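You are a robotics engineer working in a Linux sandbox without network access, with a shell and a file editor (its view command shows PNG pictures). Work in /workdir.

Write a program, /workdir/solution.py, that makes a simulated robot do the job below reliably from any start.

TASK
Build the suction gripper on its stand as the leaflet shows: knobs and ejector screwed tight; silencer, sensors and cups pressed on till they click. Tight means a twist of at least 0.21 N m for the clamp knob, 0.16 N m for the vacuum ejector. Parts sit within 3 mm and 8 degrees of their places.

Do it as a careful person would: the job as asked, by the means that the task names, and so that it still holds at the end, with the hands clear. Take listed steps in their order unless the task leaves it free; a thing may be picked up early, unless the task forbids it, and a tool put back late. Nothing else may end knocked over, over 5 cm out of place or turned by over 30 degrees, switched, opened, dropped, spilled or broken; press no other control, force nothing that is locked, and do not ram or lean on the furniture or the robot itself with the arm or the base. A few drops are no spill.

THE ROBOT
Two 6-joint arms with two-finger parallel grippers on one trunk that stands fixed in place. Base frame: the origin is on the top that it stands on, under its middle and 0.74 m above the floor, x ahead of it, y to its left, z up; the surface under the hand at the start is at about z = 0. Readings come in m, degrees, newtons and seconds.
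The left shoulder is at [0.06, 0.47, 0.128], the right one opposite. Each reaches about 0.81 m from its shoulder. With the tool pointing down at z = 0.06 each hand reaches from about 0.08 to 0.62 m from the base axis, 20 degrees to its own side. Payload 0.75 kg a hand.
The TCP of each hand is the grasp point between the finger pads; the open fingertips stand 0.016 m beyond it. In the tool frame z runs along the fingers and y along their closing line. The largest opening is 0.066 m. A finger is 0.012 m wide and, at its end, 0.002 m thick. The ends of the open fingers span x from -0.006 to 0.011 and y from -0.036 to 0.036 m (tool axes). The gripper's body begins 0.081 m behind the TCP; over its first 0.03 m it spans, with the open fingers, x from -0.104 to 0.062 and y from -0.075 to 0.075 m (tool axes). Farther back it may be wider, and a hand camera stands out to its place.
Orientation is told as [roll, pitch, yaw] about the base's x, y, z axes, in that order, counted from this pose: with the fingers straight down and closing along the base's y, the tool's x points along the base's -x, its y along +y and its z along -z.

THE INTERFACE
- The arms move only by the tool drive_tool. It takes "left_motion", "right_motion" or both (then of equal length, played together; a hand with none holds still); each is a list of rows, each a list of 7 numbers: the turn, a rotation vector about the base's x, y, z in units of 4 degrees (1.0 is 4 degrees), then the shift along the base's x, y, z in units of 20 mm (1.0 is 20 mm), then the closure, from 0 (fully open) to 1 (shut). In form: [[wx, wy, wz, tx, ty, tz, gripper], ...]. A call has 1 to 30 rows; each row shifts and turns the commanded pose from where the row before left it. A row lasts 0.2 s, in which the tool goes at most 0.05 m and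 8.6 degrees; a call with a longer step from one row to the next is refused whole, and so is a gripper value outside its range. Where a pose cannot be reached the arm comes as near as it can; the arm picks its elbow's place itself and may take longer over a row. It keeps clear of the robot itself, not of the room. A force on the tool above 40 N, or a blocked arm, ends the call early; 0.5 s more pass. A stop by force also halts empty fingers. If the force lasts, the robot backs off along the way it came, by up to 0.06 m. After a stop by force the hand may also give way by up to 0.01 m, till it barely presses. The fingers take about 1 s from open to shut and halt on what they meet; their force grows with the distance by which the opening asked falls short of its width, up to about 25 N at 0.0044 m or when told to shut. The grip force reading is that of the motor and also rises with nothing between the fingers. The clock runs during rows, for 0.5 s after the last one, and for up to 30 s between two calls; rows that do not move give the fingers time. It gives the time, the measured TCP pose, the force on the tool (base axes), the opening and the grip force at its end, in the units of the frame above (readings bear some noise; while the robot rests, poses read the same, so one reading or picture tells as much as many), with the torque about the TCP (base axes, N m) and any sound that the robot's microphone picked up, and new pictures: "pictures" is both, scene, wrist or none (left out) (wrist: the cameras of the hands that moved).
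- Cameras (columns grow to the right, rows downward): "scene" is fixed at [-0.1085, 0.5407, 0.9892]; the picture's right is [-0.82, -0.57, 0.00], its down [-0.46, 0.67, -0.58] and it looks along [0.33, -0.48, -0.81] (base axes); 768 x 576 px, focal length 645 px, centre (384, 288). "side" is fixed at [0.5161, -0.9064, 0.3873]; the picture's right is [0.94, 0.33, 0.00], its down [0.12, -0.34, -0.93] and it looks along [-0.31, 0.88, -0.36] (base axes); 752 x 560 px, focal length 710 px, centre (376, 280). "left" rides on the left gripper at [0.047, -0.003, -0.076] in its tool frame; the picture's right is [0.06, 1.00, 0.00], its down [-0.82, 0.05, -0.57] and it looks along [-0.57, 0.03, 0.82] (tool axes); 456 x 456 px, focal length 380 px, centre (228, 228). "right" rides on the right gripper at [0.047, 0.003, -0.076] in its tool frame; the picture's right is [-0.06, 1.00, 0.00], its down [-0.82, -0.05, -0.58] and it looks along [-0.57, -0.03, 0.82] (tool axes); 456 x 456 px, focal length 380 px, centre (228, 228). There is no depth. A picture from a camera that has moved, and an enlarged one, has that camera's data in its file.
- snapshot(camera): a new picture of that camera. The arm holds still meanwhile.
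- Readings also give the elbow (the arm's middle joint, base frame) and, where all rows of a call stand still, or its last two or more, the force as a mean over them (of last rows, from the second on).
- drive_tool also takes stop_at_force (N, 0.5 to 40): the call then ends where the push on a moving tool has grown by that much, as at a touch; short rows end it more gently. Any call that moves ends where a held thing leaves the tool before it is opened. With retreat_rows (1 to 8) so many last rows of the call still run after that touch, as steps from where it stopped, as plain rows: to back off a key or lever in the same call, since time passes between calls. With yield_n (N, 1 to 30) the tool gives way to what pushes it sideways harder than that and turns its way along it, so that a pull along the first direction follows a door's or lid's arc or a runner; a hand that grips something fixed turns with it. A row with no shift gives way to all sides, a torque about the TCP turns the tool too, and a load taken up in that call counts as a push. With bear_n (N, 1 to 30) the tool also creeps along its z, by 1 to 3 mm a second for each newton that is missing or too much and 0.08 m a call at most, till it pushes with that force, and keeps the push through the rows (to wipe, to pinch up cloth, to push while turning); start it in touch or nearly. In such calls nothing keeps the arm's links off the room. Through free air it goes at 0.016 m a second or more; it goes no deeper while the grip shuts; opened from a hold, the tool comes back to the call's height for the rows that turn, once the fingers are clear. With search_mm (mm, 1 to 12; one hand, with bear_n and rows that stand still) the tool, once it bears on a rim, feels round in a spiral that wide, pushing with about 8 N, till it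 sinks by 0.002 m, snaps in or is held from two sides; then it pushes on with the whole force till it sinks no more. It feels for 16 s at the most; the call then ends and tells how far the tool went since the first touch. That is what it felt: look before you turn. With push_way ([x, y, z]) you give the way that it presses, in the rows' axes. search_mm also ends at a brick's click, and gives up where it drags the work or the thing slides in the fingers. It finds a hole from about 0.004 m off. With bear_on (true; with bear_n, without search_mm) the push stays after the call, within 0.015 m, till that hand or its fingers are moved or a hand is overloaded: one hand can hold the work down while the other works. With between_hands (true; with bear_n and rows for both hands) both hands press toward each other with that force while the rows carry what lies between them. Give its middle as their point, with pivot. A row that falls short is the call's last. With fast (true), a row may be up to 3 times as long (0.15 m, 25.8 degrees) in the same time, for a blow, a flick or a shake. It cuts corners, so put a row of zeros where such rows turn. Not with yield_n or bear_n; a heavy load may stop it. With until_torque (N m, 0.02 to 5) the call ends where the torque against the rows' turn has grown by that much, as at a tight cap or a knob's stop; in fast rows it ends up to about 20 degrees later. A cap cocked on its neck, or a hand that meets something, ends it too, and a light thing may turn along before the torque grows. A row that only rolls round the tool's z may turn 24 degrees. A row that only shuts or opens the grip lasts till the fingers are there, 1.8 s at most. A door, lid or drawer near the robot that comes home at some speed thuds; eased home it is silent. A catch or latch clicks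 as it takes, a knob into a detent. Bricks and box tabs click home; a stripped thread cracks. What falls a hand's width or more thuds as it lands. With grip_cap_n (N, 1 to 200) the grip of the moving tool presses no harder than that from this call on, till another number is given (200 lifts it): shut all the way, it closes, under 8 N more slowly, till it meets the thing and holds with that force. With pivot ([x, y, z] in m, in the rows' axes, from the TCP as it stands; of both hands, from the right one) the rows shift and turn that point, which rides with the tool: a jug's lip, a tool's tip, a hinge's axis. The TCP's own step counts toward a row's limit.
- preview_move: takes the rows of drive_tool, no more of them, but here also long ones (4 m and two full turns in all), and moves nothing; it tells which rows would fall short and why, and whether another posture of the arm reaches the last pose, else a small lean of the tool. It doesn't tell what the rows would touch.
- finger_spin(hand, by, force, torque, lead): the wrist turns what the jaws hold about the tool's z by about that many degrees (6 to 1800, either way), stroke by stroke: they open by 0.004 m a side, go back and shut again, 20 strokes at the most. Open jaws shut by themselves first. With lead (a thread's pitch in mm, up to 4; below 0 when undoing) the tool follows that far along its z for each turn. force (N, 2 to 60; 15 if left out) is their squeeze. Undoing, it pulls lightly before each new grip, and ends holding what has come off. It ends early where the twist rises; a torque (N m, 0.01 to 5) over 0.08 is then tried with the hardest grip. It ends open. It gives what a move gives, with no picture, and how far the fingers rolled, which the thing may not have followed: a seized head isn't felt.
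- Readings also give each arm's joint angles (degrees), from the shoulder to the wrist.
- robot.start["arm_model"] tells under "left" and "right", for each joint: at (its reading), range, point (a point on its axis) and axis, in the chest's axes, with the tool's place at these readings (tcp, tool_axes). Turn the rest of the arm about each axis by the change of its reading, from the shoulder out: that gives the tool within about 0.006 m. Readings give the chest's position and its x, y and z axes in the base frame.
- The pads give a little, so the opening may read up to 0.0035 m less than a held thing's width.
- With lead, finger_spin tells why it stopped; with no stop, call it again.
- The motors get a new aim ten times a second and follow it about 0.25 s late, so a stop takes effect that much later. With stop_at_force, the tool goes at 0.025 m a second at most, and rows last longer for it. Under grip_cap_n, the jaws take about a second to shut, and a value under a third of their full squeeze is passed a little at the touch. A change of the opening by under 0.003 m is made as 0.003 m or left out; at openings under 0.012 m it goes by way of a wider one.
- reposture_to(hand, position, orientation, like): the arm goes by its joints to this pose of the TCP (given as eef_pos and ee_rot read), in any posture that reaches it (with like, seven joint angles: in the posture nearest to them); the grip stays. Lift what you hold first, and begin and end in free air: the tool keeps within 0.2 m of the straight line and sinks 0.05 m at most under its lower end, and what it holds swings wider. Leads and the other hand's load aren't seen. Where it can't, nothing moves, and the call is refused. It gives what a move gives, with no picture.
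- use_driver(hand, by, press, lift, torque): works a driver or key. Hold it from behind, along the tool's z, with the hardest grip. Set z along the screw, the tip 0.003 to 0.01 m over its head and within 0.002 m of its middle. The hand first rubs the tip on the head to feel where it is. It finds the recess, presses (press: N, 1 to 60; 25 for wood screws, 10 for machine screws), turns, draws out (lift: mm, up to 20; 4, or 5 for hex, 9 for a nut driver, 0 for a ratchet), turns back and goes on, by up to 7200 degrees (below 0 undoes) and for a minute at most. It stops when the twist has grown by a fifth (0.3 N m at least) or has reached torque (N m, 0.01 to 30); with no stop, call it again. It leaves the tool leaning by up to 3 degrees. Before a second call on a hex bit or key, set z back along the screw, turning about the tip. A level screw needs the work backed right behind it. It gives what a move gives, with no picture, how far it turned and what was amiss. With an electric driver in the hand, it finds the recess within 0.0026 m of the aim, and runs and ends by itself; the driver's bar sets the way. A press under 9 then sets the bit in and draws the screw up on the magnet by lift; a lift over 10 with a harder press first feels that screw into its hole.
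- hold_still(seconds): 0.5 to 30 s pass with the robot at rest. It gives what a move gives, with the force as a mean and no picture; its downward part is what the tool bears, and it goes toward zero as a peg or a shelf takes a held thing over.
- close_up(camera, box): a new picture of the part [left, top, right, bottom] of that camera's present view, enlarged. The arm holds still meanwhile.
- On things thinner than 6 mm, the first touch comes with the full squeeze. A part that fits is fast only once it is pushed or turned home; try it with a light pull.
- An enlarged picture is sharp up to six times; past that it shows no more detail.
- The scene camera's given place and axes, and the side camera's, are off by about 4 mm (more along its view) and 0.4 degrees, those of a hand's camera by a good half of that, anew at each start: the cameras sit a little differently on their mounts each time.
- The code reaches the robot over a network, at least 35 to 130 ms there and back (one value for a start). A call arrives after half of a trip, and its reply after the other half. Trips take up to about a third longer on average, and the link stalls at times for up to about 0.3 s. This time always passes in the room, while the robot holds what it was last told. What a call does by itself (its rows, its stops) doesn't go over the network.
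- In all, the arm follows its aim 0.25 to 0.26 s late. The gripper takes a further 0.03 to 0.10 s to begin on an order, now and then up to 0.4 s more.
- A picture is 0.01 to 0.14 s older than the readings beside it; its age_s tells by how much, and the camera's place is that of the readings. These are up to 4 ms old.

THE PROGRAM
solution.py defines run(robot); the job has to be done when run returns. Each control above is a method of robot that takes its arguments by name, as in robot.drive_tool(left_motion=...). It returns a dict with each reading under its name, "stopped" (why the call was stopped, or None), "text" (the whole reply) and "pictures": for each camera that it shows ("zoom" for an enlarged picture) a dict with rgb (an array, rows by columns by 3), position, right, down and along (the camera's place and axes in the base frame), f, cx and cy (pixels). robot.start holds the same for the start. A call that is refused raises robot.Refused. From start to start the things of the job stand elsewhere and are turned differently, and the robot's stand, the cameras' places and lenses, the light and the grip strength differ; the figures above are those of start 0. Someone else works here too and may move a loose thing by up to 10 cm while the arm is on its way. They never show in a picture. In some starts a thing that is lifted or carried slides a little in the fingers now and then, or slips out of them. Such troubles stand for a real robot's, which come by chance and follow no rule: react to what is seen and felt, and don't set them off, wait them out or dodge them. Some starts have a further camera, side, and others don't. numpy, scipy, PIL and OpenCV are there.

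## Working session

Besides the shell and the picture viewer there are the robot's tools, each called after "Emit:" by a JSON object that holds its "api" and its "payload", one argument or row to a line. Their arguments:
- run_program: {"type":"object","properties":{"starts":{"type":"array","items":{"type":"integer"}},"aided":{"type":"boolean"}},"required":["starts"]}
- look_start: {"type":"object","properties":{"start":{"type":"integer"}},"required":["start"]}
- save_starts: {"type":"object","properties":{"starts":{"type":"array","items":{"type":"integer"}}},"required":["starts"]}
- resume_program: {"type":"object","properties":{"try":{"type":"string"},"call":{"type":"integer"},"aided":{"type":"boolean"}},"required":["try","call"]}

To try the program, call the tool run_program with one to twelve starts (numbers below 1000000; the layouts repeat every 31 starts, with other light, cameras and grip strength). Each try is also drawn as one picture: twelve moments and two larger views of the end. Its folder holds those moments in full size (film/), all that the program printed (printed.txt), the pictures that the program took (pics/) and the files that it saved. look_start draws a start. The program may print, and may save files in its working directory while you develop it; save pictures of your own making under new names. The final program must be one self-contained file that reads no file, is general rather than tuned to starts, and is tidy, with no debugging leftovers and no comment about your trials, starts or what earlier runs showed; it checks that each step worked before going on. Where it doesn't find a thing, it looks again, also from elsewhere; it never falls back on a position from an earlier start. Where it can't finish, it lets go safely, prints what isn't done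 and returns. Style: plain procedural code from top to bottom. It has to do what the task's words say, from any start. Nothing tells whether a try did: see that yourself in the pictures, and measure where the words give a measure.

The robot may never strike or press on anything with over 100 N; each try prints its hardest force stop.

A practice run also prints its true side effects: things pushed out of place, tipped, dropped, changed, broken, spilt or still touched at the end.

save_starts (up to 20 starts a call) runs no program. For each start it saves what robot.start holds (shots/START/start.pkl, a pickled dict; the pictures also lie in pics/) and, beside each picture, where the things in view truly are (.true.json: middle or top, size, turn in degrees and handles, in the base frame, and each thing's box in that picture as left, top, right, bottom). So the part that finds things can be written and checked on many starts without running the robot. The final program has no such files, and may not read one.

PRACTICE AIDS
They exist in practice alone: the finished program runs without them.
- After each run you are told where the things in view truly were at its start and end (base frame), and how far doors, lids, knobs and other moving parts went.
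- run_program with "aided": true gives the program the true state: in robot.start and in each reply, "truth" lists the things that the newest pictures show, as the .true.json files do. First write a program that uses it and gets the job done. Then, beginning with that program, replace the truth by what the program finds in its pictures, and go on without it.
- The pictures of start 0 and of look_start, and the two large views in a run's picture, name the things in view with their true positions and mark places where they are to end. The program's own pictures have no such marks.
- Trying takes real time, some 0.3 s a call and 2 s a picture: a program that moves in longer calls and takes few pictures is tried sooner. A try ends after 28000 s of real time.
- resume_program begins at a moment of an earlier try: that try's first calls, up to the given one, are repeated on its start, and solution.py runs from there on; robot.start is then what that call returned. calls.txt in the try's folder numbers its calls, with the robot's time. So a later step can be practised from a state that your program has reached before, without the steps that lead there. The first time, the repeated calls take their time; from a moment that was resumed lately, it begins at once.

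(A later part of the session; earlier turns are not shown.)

```bash
cd /workdir && cat src/l_pick.py src/m_seat.py
```

```text
# ---------------------------------------------------------------- picking up and setting down

HOVER = 0.065
PADS = np.array([0.004, 0, 0.01])    # where the fingers grip, in the tool's frame
SQUEEZED = 0.7    # the share of its width that a cup keeps in the grip


def around(part):
    return middle(part) + KINDS[part["kind"]]["model"]["radius"] * np.vstack([np.eye(3), -np.eye(3)])


def examine(view, part):
    """Find out from an enlarged picture how a loose part lies. Gives the part, or None if it is not there."""
    kind, K = part["kind"], KINDS[part["kind"]]
    before, was = part["T"], middle(part)
    detect(view)
    near = [p for p in loose(kind) if np.linalg.norm(middle(p) - was) < 0.03]
    if not near:
        return None
    part = min(near, key=lambda p: np.linalg.norm(middle(p) - was))
    views = [view]
    if not K["spins"]:
        views = [zoom(view, around(part))]
        views.insert(0, halved(views[0]))
        survey_maps(views[0])
    best = identify_anew(views[0], part, tries=6)
    if not best or best["merit"] < 0.4:
        lose(part)
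        return None
    others = in_the_way(views, K["model"], best["T"], [part])
    lean = 1.0 if K["spins"] else 3.0
    as_before = identify(views[0], kind, [before], [part]) or best
    fits = [fit(views, K["model"], T, lying_belief(kind, T, 3, lean), others, (5, 4, 3, 2, 1.5, 1.5))
            for T in (best["T"], as_before["T"])]
    T, agree = fits[int(fits[1][1] > fits[0][1] + 0.05 and as_before["merit"] > 0.3)][:2]
    part.update(best, T=T)
    if kind == "silencer":
        orient(views[1], part)
    note('examine', kind, middle(part) * 1000, tilt_of(T) / DEG, 'merit', best["merit"], 'agree', agree, 'moved', (middle(part) - was) * 1000)
    return part


def look_for_hole(part):
    """Look at the lying silencer's ends until it is plain which of them has the hole."""
    heading = np.arctan2(part["T"][1, 2], part["T"][0, 2])
    sides = sorted(SIDES, key=lambda side: np.linalg.norm(SHOULDER[side] - middle(part)) - 0.2 * (side == S["busy"]))
    for side, end in [(side, end) for side in sides for end in ((0, 180), (180,), (0,))]:
        yaws = heading + np.add.outer(end, [0, 15, -15]).ravel() * DEG
        view = look(side, middle(part), (0.17, 0.22, 0.28), yaws, (0.55, 0.45, 0.7))
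        part = examine(view, part) if view else part
        if not part or "hole" in part:
            return
    part["hole"] = -part["T"][:3, 2]


def feel(views, side):
    """Measure how the held part sits in the hand. Gives how well the pictures agree."""
    part, tool = S["held"][side], views[0]["tool"]
    K, centre = KINDS[part["kind"]], apply(tool, PADS)
    mean = tool @ np.diag([1, SQUEEZED if part["kind"] == "cup" else 1, 1, 1]) @ part["in_hand"]
    prior = belief(centre, (1, 0.6, 1), (1.5, 5, 1.5), tool[:3, :3])

    def refined(start):
        rough = fit(views[:1], K["model"], start, prior, mean=mean)[0]
        T, agree = fit(views, K["model"], rough, prior, reaches=(4, 3, 2, 1.5, 1.2), mean=mean)[:2]
        moved = np.linalg.norm(apply(T, K["skin"][::20]) - apply(mean, K["skin"][::20]), axis=1).mean()
        return agree - 20 * moved, agree, T

    best = refined(mean)
    if best[1] < 0.9 * part["agreed"]:
        swung = [nudged(mean, centre, np.r_[0, 0, 0, pitch * DEG * tool[:3, 1]]) for pitch in (-21, -14, -7, 0, 7, 14, 21)]
        starts = swung + [T for start in swung for _, T in slide(views[0], K["model"], start, 24)]
        best = max(best, *map(refined, starts), key=lambda f: f[0])
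    _, agree, T = best
    change = inv(tool) @ T @ inv(mean) @ tool
    slip = np.r_[apply(change, PADS) - PADS, rotvec(change)]
    note('feel', part["kind"], 'agree', agree, 'shift', slip[:3] * 1000, 'turn', slip[3:] / DEG)
    if agree > 0.4:
        part["in_hand"] = nudged(part["in_hand"], PADS, slip * [1, 0, 1, 0, 1, 0])    # the pads allow no other slip
        part["agreed"] = max(agree, 0.55)
        update_hands()
    return agree


def close_on(side, part, in_hand, width):
    """From just before a part, go in and shut the fingers on it. True if they hold it."""
    kind, grasp = part["kind"], part["T"] @ inv(in_hand)
    settle(side, backed(grasp, 0.018), 1.5 * MM, tries=2)
    straight(side, backed(grasp, 0.004), 0.007)
    straight(side, grasp, 0.004)
    settle(side, grasp, 1.0 * MM, tries=3)
    note('grasp miss', miss(side, grasp) * 1000, S["reply"][side + "_force"])
    grip(side, 0)
    note('gripped', opening(side) * 1000, S["reply"][side + "_grasp_force"], miss(side, grasp) * 1000)
    if not -(0.016 if kind == "cup" else 0.006) < opening(side) - span(kind, in_hand) < 0.004 or opening(side) < 0.007:
        S["failed"].append((side, grasp))
        let_go(side, width)
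        return False
    off = apply(inv(S["at"][side]) @ grasp, [0, 0, 0.01]) - [0, 0, 0.01]
    part.update(in_hand=shifted(in_hand, off * [1, 0, 1]), agreed=0.8)
    S["held"][side] = part
    update_hands()
    return True


def lift_off(side):
    """A path that lifts the held part. From beside an arm's foot, where it can catch, it is drawn away first."""
    part, here = S["held"][side], S["at"][side]
    skin = apply(part["T"], KINDS[part["kind"]]["skin"])
    away = min(((point - foot) * [1, 1, 0] for foot in SHOULDER.values() for point in skin), key=np.linalg.norm)
    if np.linalg.norm(away) > 0.108:
        return way_up(side, 0.03)
    clear = shifted(here, 0.114 * unit(away) - away + 0.003 * EZ)
    return line(side, here, clear, 0.008) + line(side, clear, shifted(clear, 0.027 * EZ), 0.012)


def pick_up(plan):
    """Look at the plan's part from close by and take it. False if it has to be planned anew."""
    side, part = plan["side"], plan["part"]
    kind, model = part["kind"], KINDS[part["kind"]]["model"]
    before = levelled(kind, part["T"]) @ inv(plan["in_hand"])
    S["trying"] = side, before
    view = view_from(side, backed(before, HOVER if reach(side, backed(before, HOVER)) is not None else 0.05))
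    part = examine(view, part)
    pick = part and best_pick(room(), side, kind, part["T"], plan["hold"], near=before)
    if not pick or not alike_poses(levelled(kind, part["T"]) @ inv(pick[1]), before, 0.025, 35 * DEG):
        return False
    _, in_hand, width = pick
    part["T"] = levelled(kind, part["T"])
    grasp = part["T"] @ inv(in_hand)
    set_opening(side, width)
    path = line(side, S["at"][side], backed(grasp, 0.045)) + line(side, backed(grasp, 0.045), backed(grasp, 0.022), 0.012)
    closer = view_after(side, path)
    survey_maps(closer)
    others = in_the_way([closer], model, part["T"], [part])
    T, agree = fit([closer], model, part["T"], lying_belief(kind, part["T"], 2), others)[:2]
    note('closer', agree, (T[:3, 3] - part["T"][:3, 3]) * 1000, showing(closer, kind, T, others))
    if agree < 0.3 or showing(closer, kind, T, others)[1] < 0.1:
        straight(side, backed(grasp, 0.05))
        lose(part)
        return False
    part["T"] = shifted(part["T"], apply(T, model["middle"]) - middle(part))
    if not close_on(side, part, in_hand, width):
        lose(part)
        return False
    feel([view_after(side, lift_off(side))], side)
    return True


def release_width(side):
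    """The opening that frees the held part and keeps the fingers clear of what stands round it."""
    part, space = S["held"][side], room()
    widths = np.minimum(span(part["kind"], part["in_hand"]) + np.array([12, 9, 6]) * MM, OPEN)
    return max(widths, key=lambda width: min(finger_gap(space, S["at"][side], width), 0.002))


def draw_back(side):
    """Draw the empty hand back along its axis, or upward where it has no room for that. Gives the view from there."""
    here = S["at"][side]
    near = backed(here, 0.025)
    for end in (backed(here, HOVER), backed(here, 0.05), shifted(near, 0.03 * EZ)):
        if reach(side, end, 0) is not None and own_gap(end, opening(side)) > -0.004:
            try:
                return view_after(side, line(side, here, near, 0.01) + line(side, near, end))
            except RuntimeError:
                break
    return view_after(side, way_up(side, 0.05))


def let_go(side, width):
    grip(side, width)
    S["held"][side] = None
    return draw_back(side)


def set_down(side, spot):
    """Lay the held part on the table, as at the pose spot or turned about its axis."""
    part = S["held"][side]
    kind = part["kind"]
    put = put_as_held(side, alike(kind, spot, part["in_hand"]))
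    if not put:
        raise RuntimeError("the %s cannot be set down" % kind)
    _, T, width = put
    view = view_from(side, shifted(T @ inv(part["in_hand"]), 0.03 * EZ))
    feel([view], side)
    detect(view)
    goal = T @ inv(part["in_hand"])
    goal[2, 3] += max(0, lowest(kind, T) + MM - apply(goal, finger_points(width))[:, 2].min())
    if distance(solids([placed_shape(p) for p in others_than()]), apply(T, KINDS[kind]["skin"])) < 0.004:
        raise RuntimeError("something lies where the %s was to be set down" % kind)
    straight(side, shifted(goal, 0.006 * EZ), 0.01)
    straight(side, shifted(goal, 0.001 * EZ), 0.004)
    straight(side, shifted(goal, -0.0015 * EZ), 0.003)
    note('down', miss(side, goal) * 1000, S["reply"][side + "_force"])
    view = let_go(side, width)
    part.update(T=T, grain=1.0, hole=-T[:3, 2])
    detect(view)

# ---------------------------------------------------------------- putting parts on their seats

PITCH = {"knob": 1.15 * MM, "ejector": 1.35 * MM}
TIGHT = {"knob": 0.21, "ejector": 0.16}
# To what height over its place a held part is lowered, and below what height it is past the rim (mm).
SINK = {"spine": (0, 5), "cross arm": (1, 20), "knob": (5, 10.5), "ejector": (4, 8.5), "silencer": (0, 4.5),
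        "sensor": (0, 6.5), "spring": (1.5, 23), "cup": (0, 4.5)}


def spin_on(seat, T):
    """How far a pose is turned about a seat's axis."""
    local = inv(seat) @ T
    return np.arctan2(local[1, 0] - local[0, 1], local[0, 0] + local[1, 1])


def carrier_of(step):
    """The shape and the pose of what a step's part goes on."""
    carrier = STEPS[step][1]
    if carrier is None:
        return STAND, S["stand"]
    return KINDS[S["built"][carrier]["kind"]]["model"], S["built"][carrier]["T"]


def sight_carrier(views, step):
    """Measure what a step's part goes on. Gives the seat's pose."""
    (model, T), seat = carrier_of(step), seat_pose(step)
    things = [thing for thing in in_the_way(views, model, T) if thing[1] is not T]
    prior = belief(seat[:3, 3], (1.5, 1.5, 0.5), (0.3, 0.3, 1.0))
    starts = [T] + [guess for _, guess in slide(views[0], model, T, 10, things)]
    rough = max((fit(views[:1], model, start, prior, things, mean=T) for start in starts), key=lambda f: f[1])[0]
    found, agree, count, _ = fit(views, model, rough, prior, things, (5, 3, 2, 1.5, 1.5), T)
    note('seat', agree, count, ((found @ inv(T) @ seat)[:3, 3] - seat[:3, 3]) * 1000, rotvec(found @ inv(T)) / DEG)
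    if agree < 0.45 or count < 25:
        return seat
    if agree > 0.6 and STEPS[step][1] is not None:
        S["built"][STEPS[step][1]]["T"] = pose((*found[:2, 3], T[2, 3]), rot_z(spin_on(pose(), found)))
    return found @ inv(T) @ seat


def sight_seat(view, side, step):
    """Measure the held part and its seat in the same pictures. Gives the seat's pose."""
    part, seat = S["held"][side], seat_pose(step)
    K = KINDS[part["kind"]]
    views = [view]
    if not K["spins"]:
        views.append(zoom(view, np.vstack([apply(part["T"], K["skin"]), apply(seat, K["skin"] * [1, 1, 0.4])])))
    feel(views, side)
    return sight_carrier(views, step)


def aligned(kind, seat, T):
    """The pose on a seat that is nearest to a part's pose."""
    spin = spin_on(seat, T)
    return seat @ pose(R=rot_z(np.round(spin / np.pi) * np.pi if KINDS[kind]["spins"] else spin))


def over_seat(side, seat, height):
    """The tool's pose that holds its part so high over a seat."""
    part = S["held"][side]
    return shifted(aligned(part["kind"], seat, part["T"]), height * seat[:3, 2]) @ inv(part["in_hand"])


def off_seat(part, seat):
    """How far a part is beside and above a seat."""
    x, y, z = apply(inv(seat), part["T"][:3, 3])
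    return np.hypot(x, y), z


def bring_over(side, step):
    """Carry the held part to over its seat. Gives the seat's pose."""
    part = S["held"][side]
    kind, entry = part["kind"], KINDS[part["kind"]]["entry"]
    put = put_as_held(side, turned(kind, seat_pose(step)), entry + 0.025)
    if not put:
        raise RuntimeError("the %s does not lie right in the hand" % kind)
    seat = sight_seat(view_from(side, shifted(put[1] @ inv(part["in_hand"]), (entry + 0.025) * EZ)), side, step)
    straight(side, over_seat(side, seat, entry + 0.012), 0.006)
    return seat


def line_up(side, seat):
    """Sink the held part to just over a seat in short steps, correcting its place on the way."""
    part = S["held"][side]
    entry = KINDS[part["kind"]]["entry"]
    for height in (0.004, 0.0028, 0.002, 0.0015):
        straight(side, over_seat(side, seat, min(entry + height, off_seat(part, seat)[1])), 0.003)
        beside, above = off_seat(part, seat)
        note('at', height * 1000, apply(inv(seat), part["T"][:3, 3]) * 1000, tilt_of(inv(seat) @ part["T"]) / DEG)
        if above < entry + 0.0005 or beside < 0.6 * MM and above < entry + 0.004:
            return


def lower(side, seat):
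    """Lower the held part along its seat's axis in short steps, till it is down or something bears it.
    Gives the last height asked for."""
    part = S["held"][side]
    entry, (last, caught) = KINDS[part["kind"]]["entry"], np.array(SINK[part["kind"]]) * MM
    second = entry - 0.0065
    for height in (entry - 0.003, *np.linspace(second, last, 2 + int((second - last) / 0.008))):
        beside, above = off_seat(part, seat)
        if above > height:
            down = shifted(S["at"][side], (height - above) * seat[:3, 2])
            straight(side, down if beside < 0.7 * MM else over_seat(side, seat, height), 0.003)
            note('lower', height * 1000, apply(inv(seat), part["T"][:3, 3]) * 1000, np.array(S["reply"][side + "_force"]))
            above = off_seat(part, seat)[1]
            if above > max(caught, height + 0.004) or above > height + 0.0012 and bearing(side) > 9:
                break
    return height


def slip_on(side, step):
    """Get the held part onto its seat. Where it catches on the rim, it is lifted and tried a little to one side.
    Gives the seat's pose."""
    part = S["held"][side]
    kind, entry, caught = part["kind"], KINDS[part["kind"]]["entry"], SINK[part["kind"]][1] * MM
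    if S["built"].pop(step, None):
        part["seated"] = False
        follow(side, way_up(side, entry + 0.012 - off_seat(part, seat_pose(step))[1]))
    seat = bring_over(side, step)
    for attempt in range(12):
        seat = sight_seat(view_after(side, line(side, S["at"][side], over_seat(side, seat, entry + 0.006), 0.003)), side, step)
        if tilt_of(part["T"]) > 5 * DEG:
            seat = bring_over(side, step)
            continue
        aim = shifted(seat, 0.35 * MM * np.sqrt(attempt) * rot_z(2.4 * attempt)[0])
        line_up(side, aim)
        asked = lower(side, aim)
        if off_seat(part, seat)[1] > caught and attempt % 4 == 3 and kind not in (*PRESSED, "spring"):
            feel_round(side, -seat[:3, 2])
        if off_seat(part, seat)[1] < caught:
            seat = sight_seat(snap(side), side, step)
            beside, above = off_seat(part, seat)
            note('seen', attempt, beside * 1000, above * 1000, tilt_of(inv(seat) @ part["T"]) / DEG)
            if above < caught and beside < 0.003 and tilt_of(part["T"]) < 12 * DEG:
                part["seated"], S["built"][step] = True, part
                return seat
        follow(side, way_up(side, entry + 0.007 - asked))
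    raise RuntimeError("the %s does not go on its seat" % kind)


def screw(side, seat):
    """Turn the held part down its thread, stroke by stroke; the last turn is a slow one. True once it is tight."""
    part = S["held"][side]
    kind, height, snug = part["kind"], off_seat(part, seat)[1], False
    for _ in range(13):
        if not snug:
            by, snug = roll(side, 162 * DEG - S["q"][side][5], until_torque=0.12)
            snug = snug or twist(side) > 0.17
            height = max(height - PITCH[kind] * by / (2 * np.pi), 0)
            note('roll', by / DEG, height * 1000, apply(inv(seat), part["T"][:3, 3]) * 1000, opening(side) * 1000, twist(side))
        grip(side, KINDS[kind]["width"] + 0.014)
        roll(side, -60 * DEG * ((S["q"][side][5] + 162 * DEG) // (60 * DEG)))
        note('back', apply(inv(seat), part["T"][:3, 3]) * 1000)
        settle(side, over_seat(side, seat, height), 1.2 * MM, tries=3)
        grip(side, 0)
        if snug:
            by, stopped = roll(side, 30 * DEG, 1.5 * DEG, until_torque=1.4 * TIGHT[kind])
            note('tighten', by / DEG, stopped, opening(side) * 1000, twist(side))
            if stopped or twist(side) > TIGHT[kind] + 0.04:
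                return True
            snug = twist(side) > 0.12
    return False


def put_on(side, step):
    """Put the held part on its seat, screw it tight if it has a thread, and let go. Gives the view after that."""
    part = S["held"][side]
    snaps, seat = S["snaps"], seat_pose(step)
    on_thread = part["seated"] and part["kind"] in SCREWED and off_seat(part, seat)[1] < SINK[part["kind"]][1] * MM
    seat = sight_seat(snap(side), side, step) if on_thread else slip_on(side, step)
    part["fast"] = screw(side, seat) if part["kind"] in SCREWED else S["snaps"] > snaps
    return let_go(side, release_width(side))


# ---------------------------------------------------------------- checking and pressing home

def measure(view, step):
    """Fit a built-in part to a view. True if it is seen on its seat, False if it is missing, None if it is hidden."""
    part = S["built"][step]
    kind, K = part["kind"], KINDS[part["kind"]]
    seat = aligned(kind, seat_pose(step), part["T"])
    others = in_the_way([view], K["model"], seat, [part])
    survey_maps(view)
    whole = dict(view, bench=view["free"] > 0)
    if showing(whole, kind, seat, others)[0] < 0.25:
        return None
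    reach_of = np.vstack([apply(shifted(seat, rise * EZ), K["skin"]) for rise in (0, K["entry"] / 2)])
    views = [view] if K["spins"] else [view, zoom(view, reach_of, 20)]
    prior = belief(seat[:3, 3], (1.5, 1.5, 6), 1.5 if K["spins"] else 4)
    fits = []
    for spin in range(0, 60, 10) if kind == "knob" else (0,):
        mean = seat @ pose(R=rot_z(spin * DEG))
        fits += [(fit(views[:1], K["model"], shifted(mean, rise * EZ), prior, others, mean=mean), rise, mean)
                 for rise in np.arange(0, K["entry"] + 0.002, 0.004)[:3 if kind == "knob" else None]]
    (T, *_), _, mean = max(fits, key=lambda f: f[0][1] - 4 * f[1])
    T, agree = fit(views, K["model"], T, prior, others, (5, 3, 2, 1.5, 1.5), mean)[:2]
    colour = showing(whole, kind, T, others)[1]
    note('measure', kind, agree, colour, apply(inv(seat), T[:3, 3]) * 1000, rotvec(inv(seat) @ T) / DEG)
    if agree < (0.3 if colour > 0.5 and K["colour"] not in PLAIN else 0.5) or colour < 0.15 and agree < 0.65:
        return False
    part["T"] = T if not K["spins"] or seat[:3, 0] @ seat_pose(step)[:3, 0] > 0 else T @ pose(R=rot_z(np.pi))
    return True


def is_there(step, view):
    """Whether a built-in part is on its seat, by the given view or by others from round about."""
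    part, side = S["built"][step], S["busy"]
    verdicts = [measure(view, step) if view else None]
    for side, quarter in [(s, k) for s in (side, other_side(side)) for k in (0, 2, 1, 3)]:
        if verdicts[-1] or verdicts.count(False) >= 3 or part["fast"] and view:
            break
        view = look(side, middle(part), (0.17, 0.21), (90 * quarter + np.array([0, 20, -20])) * DEG, (0.3, 0, 0.55))
        verdicts.append(view and measure(view, step))
    return bool(verdicts[-1]) or part["fast"] or False not in verdicts


def sits(step):
    part, seat = S["built"][step], seat_pose(step)
    beside, above = off_seat(part, seat)
    return above < (0.007 if part["kind"] == "spring" else 0.0025) and beside < 0.0035 and tilt_of(part["T"]) < 6 * DEG


def top_of(part):
    return apply(part["T"], KINDS[part["kind"]]["skin"][:, 2].max() * EZ)


def press_pose(part, width):
    """The handiest way to set the fingertips on a part's top: the hand, its pose and the point of it that touches."""
    space, top, options = room(part), top_of(part), []
    for side in SIDES:
        for lean, across in ((0, 3.8), (12, 9), (-12, -1.4), (25, 9), (-25, -1.4), (38, 9), (-38, -1.4)):
            tip = np.array([across * MM, 0, 0.016])
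            for yaw in ALL_ROUND:
                T = tool_pose((0, 0, 0), yaw, lean * DEG)
                T[:3, 3] = top - T[:3, :3] @ tip
                found = hand_cost(space, side, T, [width], top[2] - 0.01, HOVER)
                if found:
                    swing_by = np.linalg.norm(rotvec(T @ inv(S["at"][side]))) if side == S["busy"] else 3
                    options.append((found[0] + abs(lean) / 8 + 0.25 * swing_by, side, T, tip))
    if not options:
        raise RuntimeError("no hand can press on the %s" % part["kind"])
    return min(options, key=lambda o: o[0])[1:]


def press_home(step):
    """Press a part down with the fingertips till it clicks. Gives the view after that."""
    part, snaps = S["built"][step], S["snaps"]
    width = 0.016 if part["kind"] == "cup" else 0.003
    side, T, tip = press_pose(part, width)
    S["trying"] = side, T.copy()
    view = view_from(side, backed(T, 0.05))
    if measure(view, step) is False:
        return view
    T[:3, 3] = top_of(part) - T[:3, :3] @ tip
    grip(side, width)
    straight(side, shifted(T, 0.012 * EZ))
    settle(side, shifted(T, 0.004 * EZ), 0.9 * MM, tip, 3)
    straight(side, shifted(T, -0.001 * EZ), 0.003)
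    note('touch', side, 180 - round(tilt_of(T) / DEG), miss(side, T, tip) * 1000, np.array(S["reply"][side + "_force"]))
    press(side, tip, -EZ, range(12, 50, 4))
    part["fast"] = S["snaps"] > snaps
    if not part["fast"]:
        S["failed"].append(S["trying"])
    follow(side, way_up(side, 0.015))
    set_opening(side, OPEN)
    return view_after(side, line(side, S["at"][side], backed(T, 0.055)))


def take_again(step):
    """Take hold of a part that is on its seat. Gives the hand."""
    part = S["built"][step]
    plan = best_way(room(), part["kind"], part["T"], finishes(step))
    if not plan:
        raise RuntimeError("no hand can take the %s again" % part["kind"])
    side, in_hand = plan["side"], plan["in_hand"]
    before = levelled(part["kind"], part["T"])
    S["trying"] = side, before @ inv(in_hand)
    measure(view_from(side, backed(before @ inv(in_hand), 0.05)), step)
    period = np.pi if KINDS[part["kind"]]["spins"] else np.pi / 3 if part["kind"] == "knob" else 1e-3
    part["T"] = part["T"] @ pose(R=rot_z(np.round(spin_on(part["T"], before) / period) * period))
    grip(side, plan["width"])
    if not close_on(side, part, in_hand, plan["width"]):
        raise RuntimeError("the %s could not be taken again" % part["kind"])
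    return side
```

```bash
cd /workdir && cat src/n_main.py dev/hook.py dev/full.py dev/build.sh
```

```text
# ---------------------------------------------------------------- the job

def hunt(kind):
    """Look round until a loose part of a kind is known: first where it was lost, then everywhere, ever closer."""
    for far in (0.3, 0.3, 0.24):
        search(SIDES, lambda: loose(kind), far)
        if loose(kind):
            return
        S["unseen"] = S["open_cells"].copy()
    raise RuntimeError("no %s is to be found" % kind)


def find_hole():
    for part in loose("silencer"):
        if "hole" not in part:
            look_for_hole(part)


def carry_out(plan):
    """Take a plan's part, and set it down if the plan says so. True if it is now in the hand."""
    note('plan', plan["part"]["kind"], plan['side'], round(plan['hold'][0] / DEG), plan['hold'][2], round(plan['cost'], 2), 'spot' in plan and plan['spot'][:3, 3].round(3).tolist())
    if not pick_up(plan):
        return False
    if "spot" in plan:
        set_down(plan["side"], plan["spot"])
    return "spot" not in plan


def clear_site():
    """Move away the parts that lie where the gripper is to be built."""
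    for _ in range(14):
        find_hole()
        plans = (plan_to_clear(part) for part in loose() if hemmed_in(part))
        plan = next((plan for plan in plans if plan), None)
        if not plan:
            return
        carry_out(plan)


def fetch(step):
    """Get a step's part into a hand that can build it in. Gives that hand."""
    kind = STEPS[step][0]
    for _ in range(12):
        find_hole()
        if not loose(kind):
            hunt(kind)
            continue
        plan = plan_for(step)
        if not plan:
            raise RuntimeError("no hand can take the %s" % kind)
        if carry_out(plan):
            return plan["side"]
    raise RuntimeError("the %s could not be picked up" % kind)


def put_aside(side):
    """Lay a held part on a free place of the table."""
    part = S["held"][side]
    kind, space = part["kind"], room(more=still_to_come())
    for tilts in (KINDS[kind]["rests"], [angle(part["in_hand"][:3, 2], -EZ)]):
        for spot in free_spots(part, [side])[:60:3]:
            for T in [T for tilt in tilts for T in lay_downs(kind, spot, tilt)]:
                if distance(space, apply(T, KINDS[kind]["skin"])) > 0.01 and put_as_held(side, alike(kind, T, part["in_hand"])):
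                    return set_down(side, T)
    raise RuntimeError("there is no place to set the %s down" % kind)


def recover():
    """After a mishap: let go of a part that is on its seat, lay any other down, and get the hand clear."""
    side = S["busy"]
    part = S["held"][side]
    if part and part["seated"]:
        let_go(side, release_width(side))
    elif part:
        follow(side, way_up(side, 0.035))
        put_aside(side)
    elif arm_gap(room(), side, S["q"][side] + S["offsets"][side], opening(side)) < 0.012:
        let_go(side, max(opening(side), 0.02))


def is_done(step):
    part = S["built"][step]
    if part["kind"] in PRESSED:
        return part["fast"]
    return sits(step) and (part["fast"] or part["kind"] not in SCREWED)


def work_on(step, mends):
    """Do the next thing that a step needs. Gives the view of its part after that."""
    if step == 0 and step not in S["built"]:
        clear_site()
    if step not in S["built"]:
        return put_on(fetch(step), step)
    if STEPS[step][0] in PRESSED and (mends % 3 or sits(step)):
        return press_home(step)
    return put_on(take_again(step), step)


def build(step):
    """Do one step of the leaflet and check it, mending what went wrong. True if it is done for sure."""
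    kind, mends, troubled = STEPS[step][0], 0, False
    for _ in range(12):
        try:
            if troubled:
                recover()
                view, troubled = None, False
            else:
                mends += step in S["built"]
                view = work_on(step, mends)
            if step in S["built"] and not is_there(step, view):
                note('GONE')
                lose(S["built"].pop(step))
                mends = 0
            elif step in S["built"] and (is_done(step) or mends >= (5 if kind in PRESSED else 2)):
                done, part, seat = is_done(step), S["built"][step], seat_pose(step)
                part["T"] = seat @ pose(R=rot_z(spin_on(seat, part["T"])))
                return done
        except RuntimeError as trouble:
            note('TROUBLE', trouble)
            S["failed"].append(S["trying"])
            troubled = True
        checkpoint()
    raise RuntimeError("the %s could not be built in" % kind)

# ---- development hooks (not part of the final program)
import pickle as _pk, os as _os, traceback as _tb
_LOG=open('log.pkl','wb'); _TXT=open('notes.txt','w'); _N=[0]; _call=call
CAP=[2300,9]
def note(*a):
    if a[0] in('TROUBLE','GONE'): CAP[1]-=1
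    print('%4d %6.1f'%(_N[0],S['reply']['clock']),*[np.round(x,2).tolist() if isinstance(x,np.ndarray) else round(float(x),3) if isinstance(x,(float,np.floating)) else x for x in a],file=_TXT,flush=True)
def _state(): return dict({k:v for k,v in S.items() if k not in('robot','reply','views')},last={k:v for k,v in S['reply'].items() if k!='pictures'})
def call(name,**k):
    if S['reply']['clock']>CAP[0] or CAP[1]<0: note('CAPPED'); CAP[:]=[1e9,99]; raise KeyError('cap')
    r=_call(name,**k); _N[0]+=1
    if 'truth' in r and r['truth']: S['truth']=r['truth']
    _pk.dump(('call',_N[0],name,k,{a:b for a,b in r.items() if a!='pictures'},{s:S['at'][s] for s in SIDES},{s:S['lead'][s].copy() for s in SIDES}),_LOG); _LOG.flush()
    if r.get('stopped'): note('STOPPED',name,r['stopped'])
    for key in r:
        if 'sound' in key or 'heard' in key: note('SOUND',name,key,r[key])
    return r
_hv=hand_view
def hand_view(side,picture,masked=True):
    v=_hv(side,picture,masked); v['n']=_N[0]
    _pk.dump(('view',_N[0],{k:v[k] for k in('T','f','c','side','q','tool','arms')},opening(side),np.array(picture['position']),[{a:b for a,b in p.items()} for p in S['parts']],{k:S[k] for k in('stand','tray','leaflet')}),_LOG); _LOG.flush()
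    return v
_follow=follow
def follow(side,path,rest=0,**o):
    r=_follow(side,path,rest,**o)
    _pk.dump(('follow',_N[0],side,np.array(path),S['q'][side]+S['offsets'][side],bool(S['held'][side])),_LOG)
    return r
def checkpoint(): _pk.dump((_state(),_N[0]),open('cp_%d.pkl'%_N[0],'wb')); note('checkpoint')
def restore(robot,path):
    st,n=_pk.load(open(path,'rb')); S.update(st); S['robot']=robot; S['reply']=robot.start if 'left_eef_pos' in robot.start else st['last']; _N[0]=n; S.setdefault("snaps",0)
def told(r):
    import re
    return ' | '.join(l for l in r['text'].split('\n') if not re.match(r'(left_|right_|chest|clock|truth)',l))[:600]
def go(steps):
    import resource
    bad=[]
    for step in steps:
        checkpoint(); note('=== STEP',step,STEPS[step][0],'cpu',time.process_time(),'MB',resource.getrusage(0).ru_maxrss//1024)
        try:
            if not build(step): note('UNSURE',step); bad.append((step,'unsure'))
        except RuntimeError:
            note('FAILED',_tb.format_exc()[-300:]); checkpoint(); bad.append((step,'failed'))
            if step<3 or any(S['held'].values()) or len(bad)>2: break
    for side in SIDES: park(side)
    note('END',bad); print('END',bad,'snaps',S['snaps'])
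ONLY=None
def run(robot):
  try:
    begin(robot)
    first_look()
    for p in S['parts']: note('part',p['kind'],middle(p)*1000,tilt_of(p['T'])/DEG,p['merit'])
    go(ONLY or range(len(STEPS)))
  except Exception: note(_tb.format_exc()); checkpoint()
#!/bin/bash
cd /workdir; cat src/[a-y]_*.py dev/hook.py "$@" > solution.py; python3 -m py_compile solution.py && date
python3 dev/names.py
```

```bash
cd /workdir && cat src/h_look.py src/j_survey.py src/d_models.py
```

```text
# ---------------------------------------------------------------- hand cameras and calibration

def camera_pose(picture):
    u, _, v = np.linalg.svd(np.c_[picture["right"], picture["down"], picture["along"]])
    return pose(picture["position"], u @ v)


def view_of(picture, T):
    tone, grain = tone_of(picture["rgb"])
    return {"T": T, "f": picture["f"], "c": np.array([picture["cx"], picture["cy"]]) - 0.5, "rgb": picture["rgb"],
            "tone": tone, "grain": grain, "free": np.ones(tone.shape[:2], np.uint8), "arms": dict(S["q"])}


def hand_view(side, picture, masked=True):
    """A hand camera's picture with the camera's true pose; the fingers are blanked out."""
    q = read_angles(side, camera_pose(picture) @ inv(S["told_mount"][side]))
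    tool = forward(side, q + S["offsets"][side])
    view = view_of(picture, tool @ S["mount"][side])
    view.update(side=side, q=q, tool=tool)
    for s in PAIR if masked else ():
        corners = project(view, apply(tool, finger_corners(opening(side), s)))[0]
        hull = cv2.convexHull(np.clip(corners, -20000, 20000).round().astype(np.int32))
        cv2.fillConvexPoly(view["free"], hull, 0)
        cv2.polylines(view["free"], [hull], True, 0, 3 + int(picture["f"] / 130))
    return view


def snap(side):
    return hand_view(side, call("snapshot", camera=side)["pictures"][side])


def zoom(view, points, margin=14):
    """An enlarged picture of some points, from where the hand stands."""
    px = project(view, points)[0]
    size = view["free"].shape[0]
    half = np.clip((px.max(0) - px.min(0)).max() / 2 + margin, 55, size / 2)
    u, v = np.clip((px.max(0) + px.min(0)) / 2, half, size - half)
    box = [int(u - half), int(v - half), int(u - half) + int(2 * half), int(v - half) + int(2 * half)]
    return hand_view(view["side"], call("close_up", camera=view["side"], box=box)["pictures"]["zoom"])


def halved(view):
    """The same view at half size."""
    rgb = cv2.resize(view["rgb"], None, fx=0.5, fy=0.5, interpolation=cv2.INTER_AREA)
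    tone, grain = tone_of(rgb)
    kept = {key: view[key] for key in ("T", "arms", "side", "q", "tool")}
    return dict(kept, f=view["f"] / 2, c=(view["c"] - 0.5) / 2, rgb=rgb, tone=tone, grain=grain,
                free=view["free"][::2, ::2].copy())


def find_fingers(side, picture):
    """Where the camera sits, by the outline of the open fingers."""
    view = view_of(picture, S["mount"][side])
    model = finger_edges(opening(side))
    guess = slide(view, model, pose(), 36)[0][1]
    T, agree, _, _ = fit([view], model, guess, belief([0, 0, 0.016], 4, 0.05), reaches=(6, 5, 4, 3, 2, 1.2, 1.2))
    if agree > 0.75:
        S["finger_marks"].append((side, apply(inv(view["T"]) @ T, [0.004, 0, 0.016])))


def calibrated(x):
    """The stand, the tray, the joint offsets and the camera mounts that a parameter vector stands for."""
    stand = pose((x[0], x[1], 0), rot_z(x[2]))
    out = {"stand": stand, "tray": stand @ pose((x[3], x[4], 0), rot_z(x[5])), "offsets": {}, "mount": {},
           "base": {}}
    for side, p in zip(SIDES, (x[6:23], x[23:40])):
        told = S["told_mount"][side]
        out["offsets"][side] = p[:6]
        out["mount"][side] = pose(told[:3, 3] + p[6:9], turn(p[9:12]) @ told[:3, :3])
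        out["base"][side] = pose(SHOULDER[side] + p[12:15], turn([p[15], p[16], 0]))
    return out


def sighting_misfit(state, sighting):
    side, q, name, seen, root = sighting
    camera = state["base"][side] @ arm_pose(q + state["offsets"][side]) @ state["mount"][side]
    error = inv(seen) @ inv(camera) @ state[name]
    return root @ np.r_[error[:3, 3], cv2.Rodrigues(error[:3, :3])[0][:, 0]]


def calibrate():
    """Solve for the joint offsets, the camera mounts and the fixtures' places from all sightings so far."""
    arm = np.r_[np.array([1.2, 0.4, 0.4, 3, 3, 3]) * DEG, [3 * MM] * 3, [0.25 * DEG] * 3, 4 * MM, 4 * MM, MM,
                [0.3 * DEG] * 2]
    doubt = np.r_[0.2, 0.2, 3 * DEG, 0.01, 0.01, 2 * DEG, arm, arm]
    usual = np.r_[0.3, 0, 0, 0.01, -0.3, np.zeros(35)]
    x = S["x"]
    for _ in range(3):
        states = [calibrated(x + 1e-6 * e) for e in np.vstack([np.zeros(40), np.eye(40)])]
        H, g = np.diag(doubt ** -2), (usual - x) / doubt ** 2
        terms = [(s[0], lambda state, s=s: sighting_misfit(state, s)) for s in S["sightings"]]
        terms += [(side, lambda state, side=side, mark=mark:
                   (apply(state["mount"][side], mark) - [0.004, 0, 0.016]) / np.array([0.3, 0.3, 0.8]) / MM)
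                  for side, mark in S["finger_marks"]]
        for side, misfit in terms:
            r, J = misfit(states[0]), np.zeros((40, 6))
            for k in [*range(6), *(range(6, 23) if side == "left" else range(23, 40))]:
                J[k, :len(r)] = (misfit(states[k + 1]) - r) / 1e-6
            weight = 1 / (1 + r @ r / 40) if len(S["sightings"]) > 4 else 1
            H += weight * J @ J.T
            g -= weight * J[:, :len(r)] @ r
        step = np.linalg.solve(H, g)
        x = x + step
        if abs(step).max() < 2e-4:
            break
    before = S["stand"]
    S.update(calibrated(x), x=x)
    for part in S["parts"]:
        part["T"] = S["stand"] @ inv(before) @ part["T"]
    update_hands()


def note_sighting(view, name, T, info):
    """Keep a fixture's pose as a camera saw it, with its weight in the fixture's own frame."""
    axes = np.kron(np.eye(2), T[:3, :3])
    arm = apply(inv(T), view["T"][:3, 3])
    lever = np.eye(6)
    lever[:3, 3:] = np.cross(np.eye(3), arm)
    noise = lever @ np.diag(np.r_[[0.25 * MM] * 3, [0.06 * DEG] * 3] ** 2) @ lever.T
    root = np.linalg.cholesky(np.linalg.inv(6 * axes.T @ np.linalg.inv(info) @ axes + noise)).T
    S["sightings"].append((view["side"], view["q"], name, inv(view["T"]) @ T, root))


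def search_fixture(view, model, T, radius, yaws, scales=(0,)):
    """A fixture's pose in a picture whose camera pose is only roughly known."""
    tries = []
    for yaw in yaws:
        for scale in scales:
            guess = shifted(T @ pose(R=rot_z(yaw * DEG)), scale * (T[:3, 3] - view["T"][:3, 3]))
            tries += slide(view, model, guess, radius, keep=2)
    tries.sort(key=lambda t: -t[0])
    fits = [fit([view], model, guess, belief(guess[:3, 3], 20, 6), reaches=(6, 5, 4, 3, 2, 1.2, 1.2))
            for _, guess in tries[:4]]
    return max(fits, key=lambda f: f[1]) if fits else (T, 0, 0, None)


def sight_fixtures(view):
    """Use a view for the calibration, if it shows the stand or the tray."""
    side = view["side"]
    known = sum(s[0] == side for s in S["sightings"])
    found = False
    for name, model in (("stand", STAND), ("tray", TRAY)):
        if len(seen_edges(view, model, S[name])[0]) < 130 or (name == "tray" and not known):
            continue
        if known >= 3:
            T, agree, count, info = search_fixture(view, model, S[name], 14, (0,))
        else:
            T, agree, count, info = search_fixture(view, model, S[name], 50 if known else 150, (-8, -4, 0, 4, 8),
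                                                   (-0.06, 0, 0.06))
        if agree > 0.58 and count > 110:
            note_sighting(view, name, T, info)
            found = True
    if found:
        calibrate()
        view["tool"] = forward(side, view["q"] + S["offsets"][side])
        view["T"] = view["tool"] @ S["mount"][side]
    return found


SWEET = unit(np.array([-0.33, 0, 1.0]))    # the line of sight just clear of the fingertips, in the tool's axes


def look_pose(side, point, distances, yaws, tilts, space):
    """The handiest tool pose that shows a point, or None."""
    here = S["q"][side] + S["offsets"][side]
    options = []
    for rank, far in enumerate(distances):
        for order, tilt in enumerate(tilts):
            for yaw in yaws:
                T = tool_pose((0, 0, 0), yaw, tilt)
                T[:3, 3] = point - T[:3, :3] @ (S["mount"][side][:3, 3] + far * SWEET)
                q = reach(side, T)
                if q is not None:
                    options.append((rank + 0.7 * order + abs(q - here).max() + 0.3 * abs(q[5]), T, q))
    for _, T, q in sorted(options, key=lambda o: o[0]):
        if arm_gap(space, side, q, OPEN) > 0.015:
            return T
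    return None


ALL_ROUND = np.arange(-180, 180, 20) * DEG


def view_after(side, path):
    return hand_view(side, follow(side, path, rest=1, pictures="wrist")["pictures"][side])


def view_from(side, T):
    if not S["held"][side]:
        set_opening(side, OPEN)
    return hand_view(side, travel(side, T, rest=1, pictures="wrist")["pictures"][side])


def look(side, point, distances=(0.17, 0.21, 0.26), yaws=ALL_ROUND, tilts=(0, 0.3, -0.3, 0.6)):
    """Go and take a picture of a point; None if the arm has no pose for that."""
    T = look_pose(side, np.asarray(point, float), distances, yaws, tilts, room())
    return None if T is None else view_from(side, T)


def begin(robot):
    start = robot.start
    S.update(robot=robot, reply=start, parts=[], built={}, sightings=[], finger_marks=[], balance={}, lens={},
             busy="right", failed=[], trying=(None, None), snaps=0,
             q={side: read_angles(side, read_pose(start, side)) for side in SIDES},
             told_mount={side: inv(read_pose(start, side)) @ camera_pose(start["pictures"][side]) for side in SIDES},
             lead={side: np.zeros(6) for side in SIDES}, closure=dict.fromkeys(SIDES, 0.0), held=dict.fromkeys(SIDES),
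             x=np.r_[0.3, 0, 0, 0.01, -0.3, np.zeros(35)], leaflet=pose((0.6, 0, 0)))
    S.update(calibrated(S["x"]), aim=dict(S["q"]))
    update_hands()
    for side in SIDES:
        find_fingers(side, start["pictures"][side])
    calibrate()


def level_search(view, model, centre, radius):
    """The pose of a fixture that stands on the table, from a fixed camera."""
    tries = []
    for yaw in range(-12, 13, 4):
        tries += slide(view, model, pose((*centre, 0), rot_z(yaw * DEG)), radius, keep=2)
    tries.sort(key=lambda t: -t[0])
    fits = []
    for _, T in tries[:5]:
        p = on_level(view, project(view, T[:3, 3])[0], 0)[0]
        fits.append(fit([view], model, pose(p, T[:3, :3]), belief(p, (20, 20, 2), (0.3, 0.3, 6)),
                        reaches=(6, 5, 4, 3, 2, 1.2, 1.2)))
    return max(fits, key=lambda f: f[1]) if fits else (None, 0)


def scene_view():
    picture = call("snapshot", camera="scene")["pictures"]["scene"]
    return view_of(picture, camera_pose(picture))


def find_fixtures():
    view = scene_view()
    T, agree = level_search(view, STAND, (0.29, 0.03), 0.16 * view["f"] / np.linalg.norm(view["T"][:3, 3] - [0.3, 0, 0]))[:2]
    if agree > 0.5:
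        S["x"][:3] = T[0, 3], T[1, 3], rotvec(T)[2]
        S.update(calibrated(S["x"]))
    T, agree = level_search(view, LEAFLET, S["stand"][:2, 3] + [0.2, 0], 80)[:2]
    S["leaflet"] = T if agree > 0.5 else shifted(S["stand"], [0.17, 0, 0])

# ---------------------------------------------------------------- looking round

CELLS = np.array([(x, y, 0.02) for x in np.arange(-0.07, 0.63, 0.025) for y in np.arange(-0.6, 0.63, 0.025)])


def cells_shown(view, usable):
    """Which cells of the bench a camera shows from near enough and steeply enough."""
    way = CELLS - view["T"][:3, 3]
    far = np.linalg.norm(way, axis=1)
    return in_sight(dict(free=usable), project(view, CELLS)[0], 24) & (far < 0.44) & (-way[:, 2] > 0.6 * far)


def take_in(view):
    """Use a hand camera's view for the calibration, the list of parts and the record of what has been seen."""
    sight_fixtures(view)
    if sum(s[0] == view["side"] for s in S["sightings"]) >= 3:
        detect(view)
        shown = cells_shown(view, cv2.erode(view["bench"].astype(np.uint8), np.ones((25, 25), np.uint8)))
        shown[shown] = ~hidden(STAND, apply(inv(S["stand"]), view["T"][:3, 3]), apply(inv(S["stand"]), CELLS[shown]))
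        S["unseen"][shown] = 0


def calibrate_arm(side):
    """Look at the stand from several sides until the arm's true pose is known."""
    toward = np.arctan2(*(S["stand"][:3, 3] - SHOULDER[side])[1::-1])
    out = 1 if side == "left" else -1
    for turned, tilt, far in ((0, 0, 0.28), (60, -0.3, 0.24), (120, 0.2, 0.22), (40, 0.5, 0.2), (-20, 0.5, 0.2),
                              (-70, 0.2, 0.22), (-110, -0.3, 0.24), (-40, -0.3, 0.2)):
        yaws = toward + (turned * out + np.array([0, 15, -15, 30, -30])) * DEG
        view = look(side, apply(S["stand"], [0, 0.03 * out, 0.02]), (far, far + 0.04, far - 0.03), yaws,
                    (tilt, tilt + 0.2, tilt - 0.2))
        if view:
            S["lens"][side] = {"f": view["f"], "c": view["c"], "free": cv2.erode(view["free"], np.ones((31, 31), np.uint8))}
            find_fingers(side, dict(view, cx=view["c"][0] + 0.5, cy=view["c"][1] + 0.5))
            take_in(view)
    if sum(s[0] == side for s in S["sightings"]) < 3:
        raise RuntimeError("the %s hand's camera does not find the stand" % side)


def vantage_points(side, far):
    """Tool poses that look down on the bench, each with its joint angles and the cells that it shows."""
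    out = []
    for x in np.arange(0.02, 0.6, 0.11):
        for y in np.arange(-0.55, 0.6, 0.11):
            for yaw in np.arange(0, 360, 45) * DEG:
                for tilt in (-0.5, -0.2):
                    T = tool_pose((0, 0, 0), yaw, tilt)
                    camera = T @ S["mount"][side]
                    T[:3, 3] = np.array([x, y, 0]) - far * camera[:3, 2] - camera[:3, 3]
                    q = reach(side, T, 8 * DEG)
                    if q is not None:
                        lens = dict(S["lens"][side], T=T @ S["mount"][side])
                        out.append((side, T, q, cells_shown(lens, lens["free"])))
    return out


def search(sides, done, far=0.34):
    """Look over the cells not yet seen, the most telling view first, until done() or nothing is left."""
    points = [point for side in sides for point in vantage_points(side, far)]
    while points and not done():
        gains = [S["unseen"] @ shown / (1 + abs(q - S["q"][side]).max() + 2 * (side != S["busy"]))
                 for side, _, q, shown in points]
        side, T, q, shown = points.pop(int(np.argmax(gains)))
        if max(gains) < 0.8:
            return
        if arm_gap(room(), side, q, OPEN) > 0.02:
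            S["unseen"][shown] *= 0.25
            take_in(view_from(side, T))


def all_found():
    return all(sum(p["kind"] == kind and p["merit"] > SURE for p in S["parts"]) >= K["count"]
               for kind, K in KINDS.items())


def first_look():
    """Find the fixtures, calibrate both arms on the stand and list the parts."""
    for side in SIDES:
        park(side)
    find_fixtures()
    space = solids(furniture())
    S["open_cells"] = np.array([distance(space, cell[None]) > 0.008 for cell in CELLS], float)
    for side, half in (("right", CELLS[:, 1] < 0), ("left", CELLS[:, 1] >= 0)):
        S["unseen"] = S["open_cells"] * half
        calibrate_arm(side)
        search([side], all_found)
    S["unseen"] = S["open_cells"].copy()
    search(SIDES, all_found, 0.28)

# ---------------------------------------------------------------- the fixtures, the parts and the hand (mm)

STAND = shape(
    block("grey", 0, 12, 79.1, 124.1) + rod("black", 12, 35.1, 30.9) + block("white", 11, 12.2, 6.6, 60, -68, 0)[:1] + oblong(12.2, 6.6, 60, -68, 0)
    + [i for s in PAIR for i in lathe("steel", [(35.1, 3.9), (44, 3.9), (46.1, 2.5)], 0, 21 * s)
       + block("black", 12, 35.8, 14.8, 9.8, 0, 85 * s)]
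    + [i for s in PAIR for t in PAIR for i in rod("black", 12, 55.5, 6.8, 58 * t, 85 * s)
       + [("ring", 68 * t, 113 * s, 12.8, 4.5)]])
TRAY = shape(
    block("wood", 0, 14, 90, 120) + [("ring", 81 * t, 111 * s, 15, 4.5) for s in PAIR for t in PAIR]
    + [i for y in (-90, -30, 30, 90) for i in rod("steel", 14, 20, 2.7, -65, y) + rod("steel", 14, 22, 4.2, 0, y)]
    + rod("steel", 14, 19.3, 2.7, 65, 30) + rod("steel", 14, 20.4, 4, 65, 90)
    + [("ring", 65, y, 14, 5.75) for y in (-90, -30)])
LEAFLET = shape(loop([(0, -209, 2), (0, 209, 2), (150.6, 209, 262.3), (150.6, -209, 262.3)]))
LEAFLET_BULK = [(shape(block("white", 0, 302, 6, 211, 5, 0)), pose(R=rot_y(30 * DEG))),
                (shape(block("white", 0, 12, 110, 211, 115, 0) + block("white", 0, 110, 60, 211, 135, 0)), pose())]
TRUNK = shape(rod("robot", 0, 45, 56) + rod("robot", 45, 110, 46) + rod("robot", 110, 800, 30, -8, 0)
              + [i for s in PAIR for i in rod("robot", 0, 12, 104, 60, 470 * s) + rod("robot", 12, 78, 56, 60, 470 * s)
                 + rod("robot", 78, 160, 42, 60, 470 * s) + block("robot", 0, 45, 80, 52, -60, 470 * s)])


def finger_edges(width):
    return shape([line for s in PAIR for y in [s * width / MM / 2] for line in (
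        ("line", 9, y, 16, -1.4, y, 16), ("line", 9, y, 16, 17.4, y + 2.24 * s, -12),
        ("line", -1.4, y, 16, -10.4, y + 2.24 * s, -12))])


def finger_corners(width, s):
    corners = np.array([(9, 0, 16), (-1.4, 0, 16), (9, 2, 16), (23, 5, -36), (25, 5, -46), (25, 22, -46),
                        (19, 18, -24), (-27, 5, -40), (-27, 22, -40), (-20, 5, -75), (20, 5, -60), (20, 22, -60)])
    return (corners * MM + [0, width / 2, 0]) * [1, s, 1]


def finger_cloud():
    """Points on one finger, y counted from its gripping face."""
    points = []
    for back in (0, 3, 6, 10, 14, 19, 25, 32, 40, 48, 56, 66, 78, 90):
        low, high = (-1.4 - 0.45 * back, 9 + 0.28 * back) if back < 60 else (-27, 27) if back < 70 else (-20, 20)
        for x in np.linspace(low, high, 4 if back < 12 else 6):
            points += [(x, 0.08 * min(back, 60), 16 - back), (x, min(1.5 + 0.42 * back, 23), 16 - back)]
    return np.array(points) * MM


FINGER = finger_cloud()
PALM = np.array([(x, y, -92, 12) for x in (-8, 8) for y in range(-66, 67, 12)]
                + [(x, y, -101, 6) for x in (-30, 30) for y in range(-60, 61, 15)]
                + [(52, 0, -84, 14), (38, 0, -93, 8), (-8, 0, -130, 36), (-8, 0, -165, 36), (0, 0, -200, 40)]
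                + [(x, y, z, 11) for x, z in ((-101, -112), (-109, -126), (-86, -122), (-72, -133), (-55, -142))
                   for y in (-15, 0, 15)]) * MM
```

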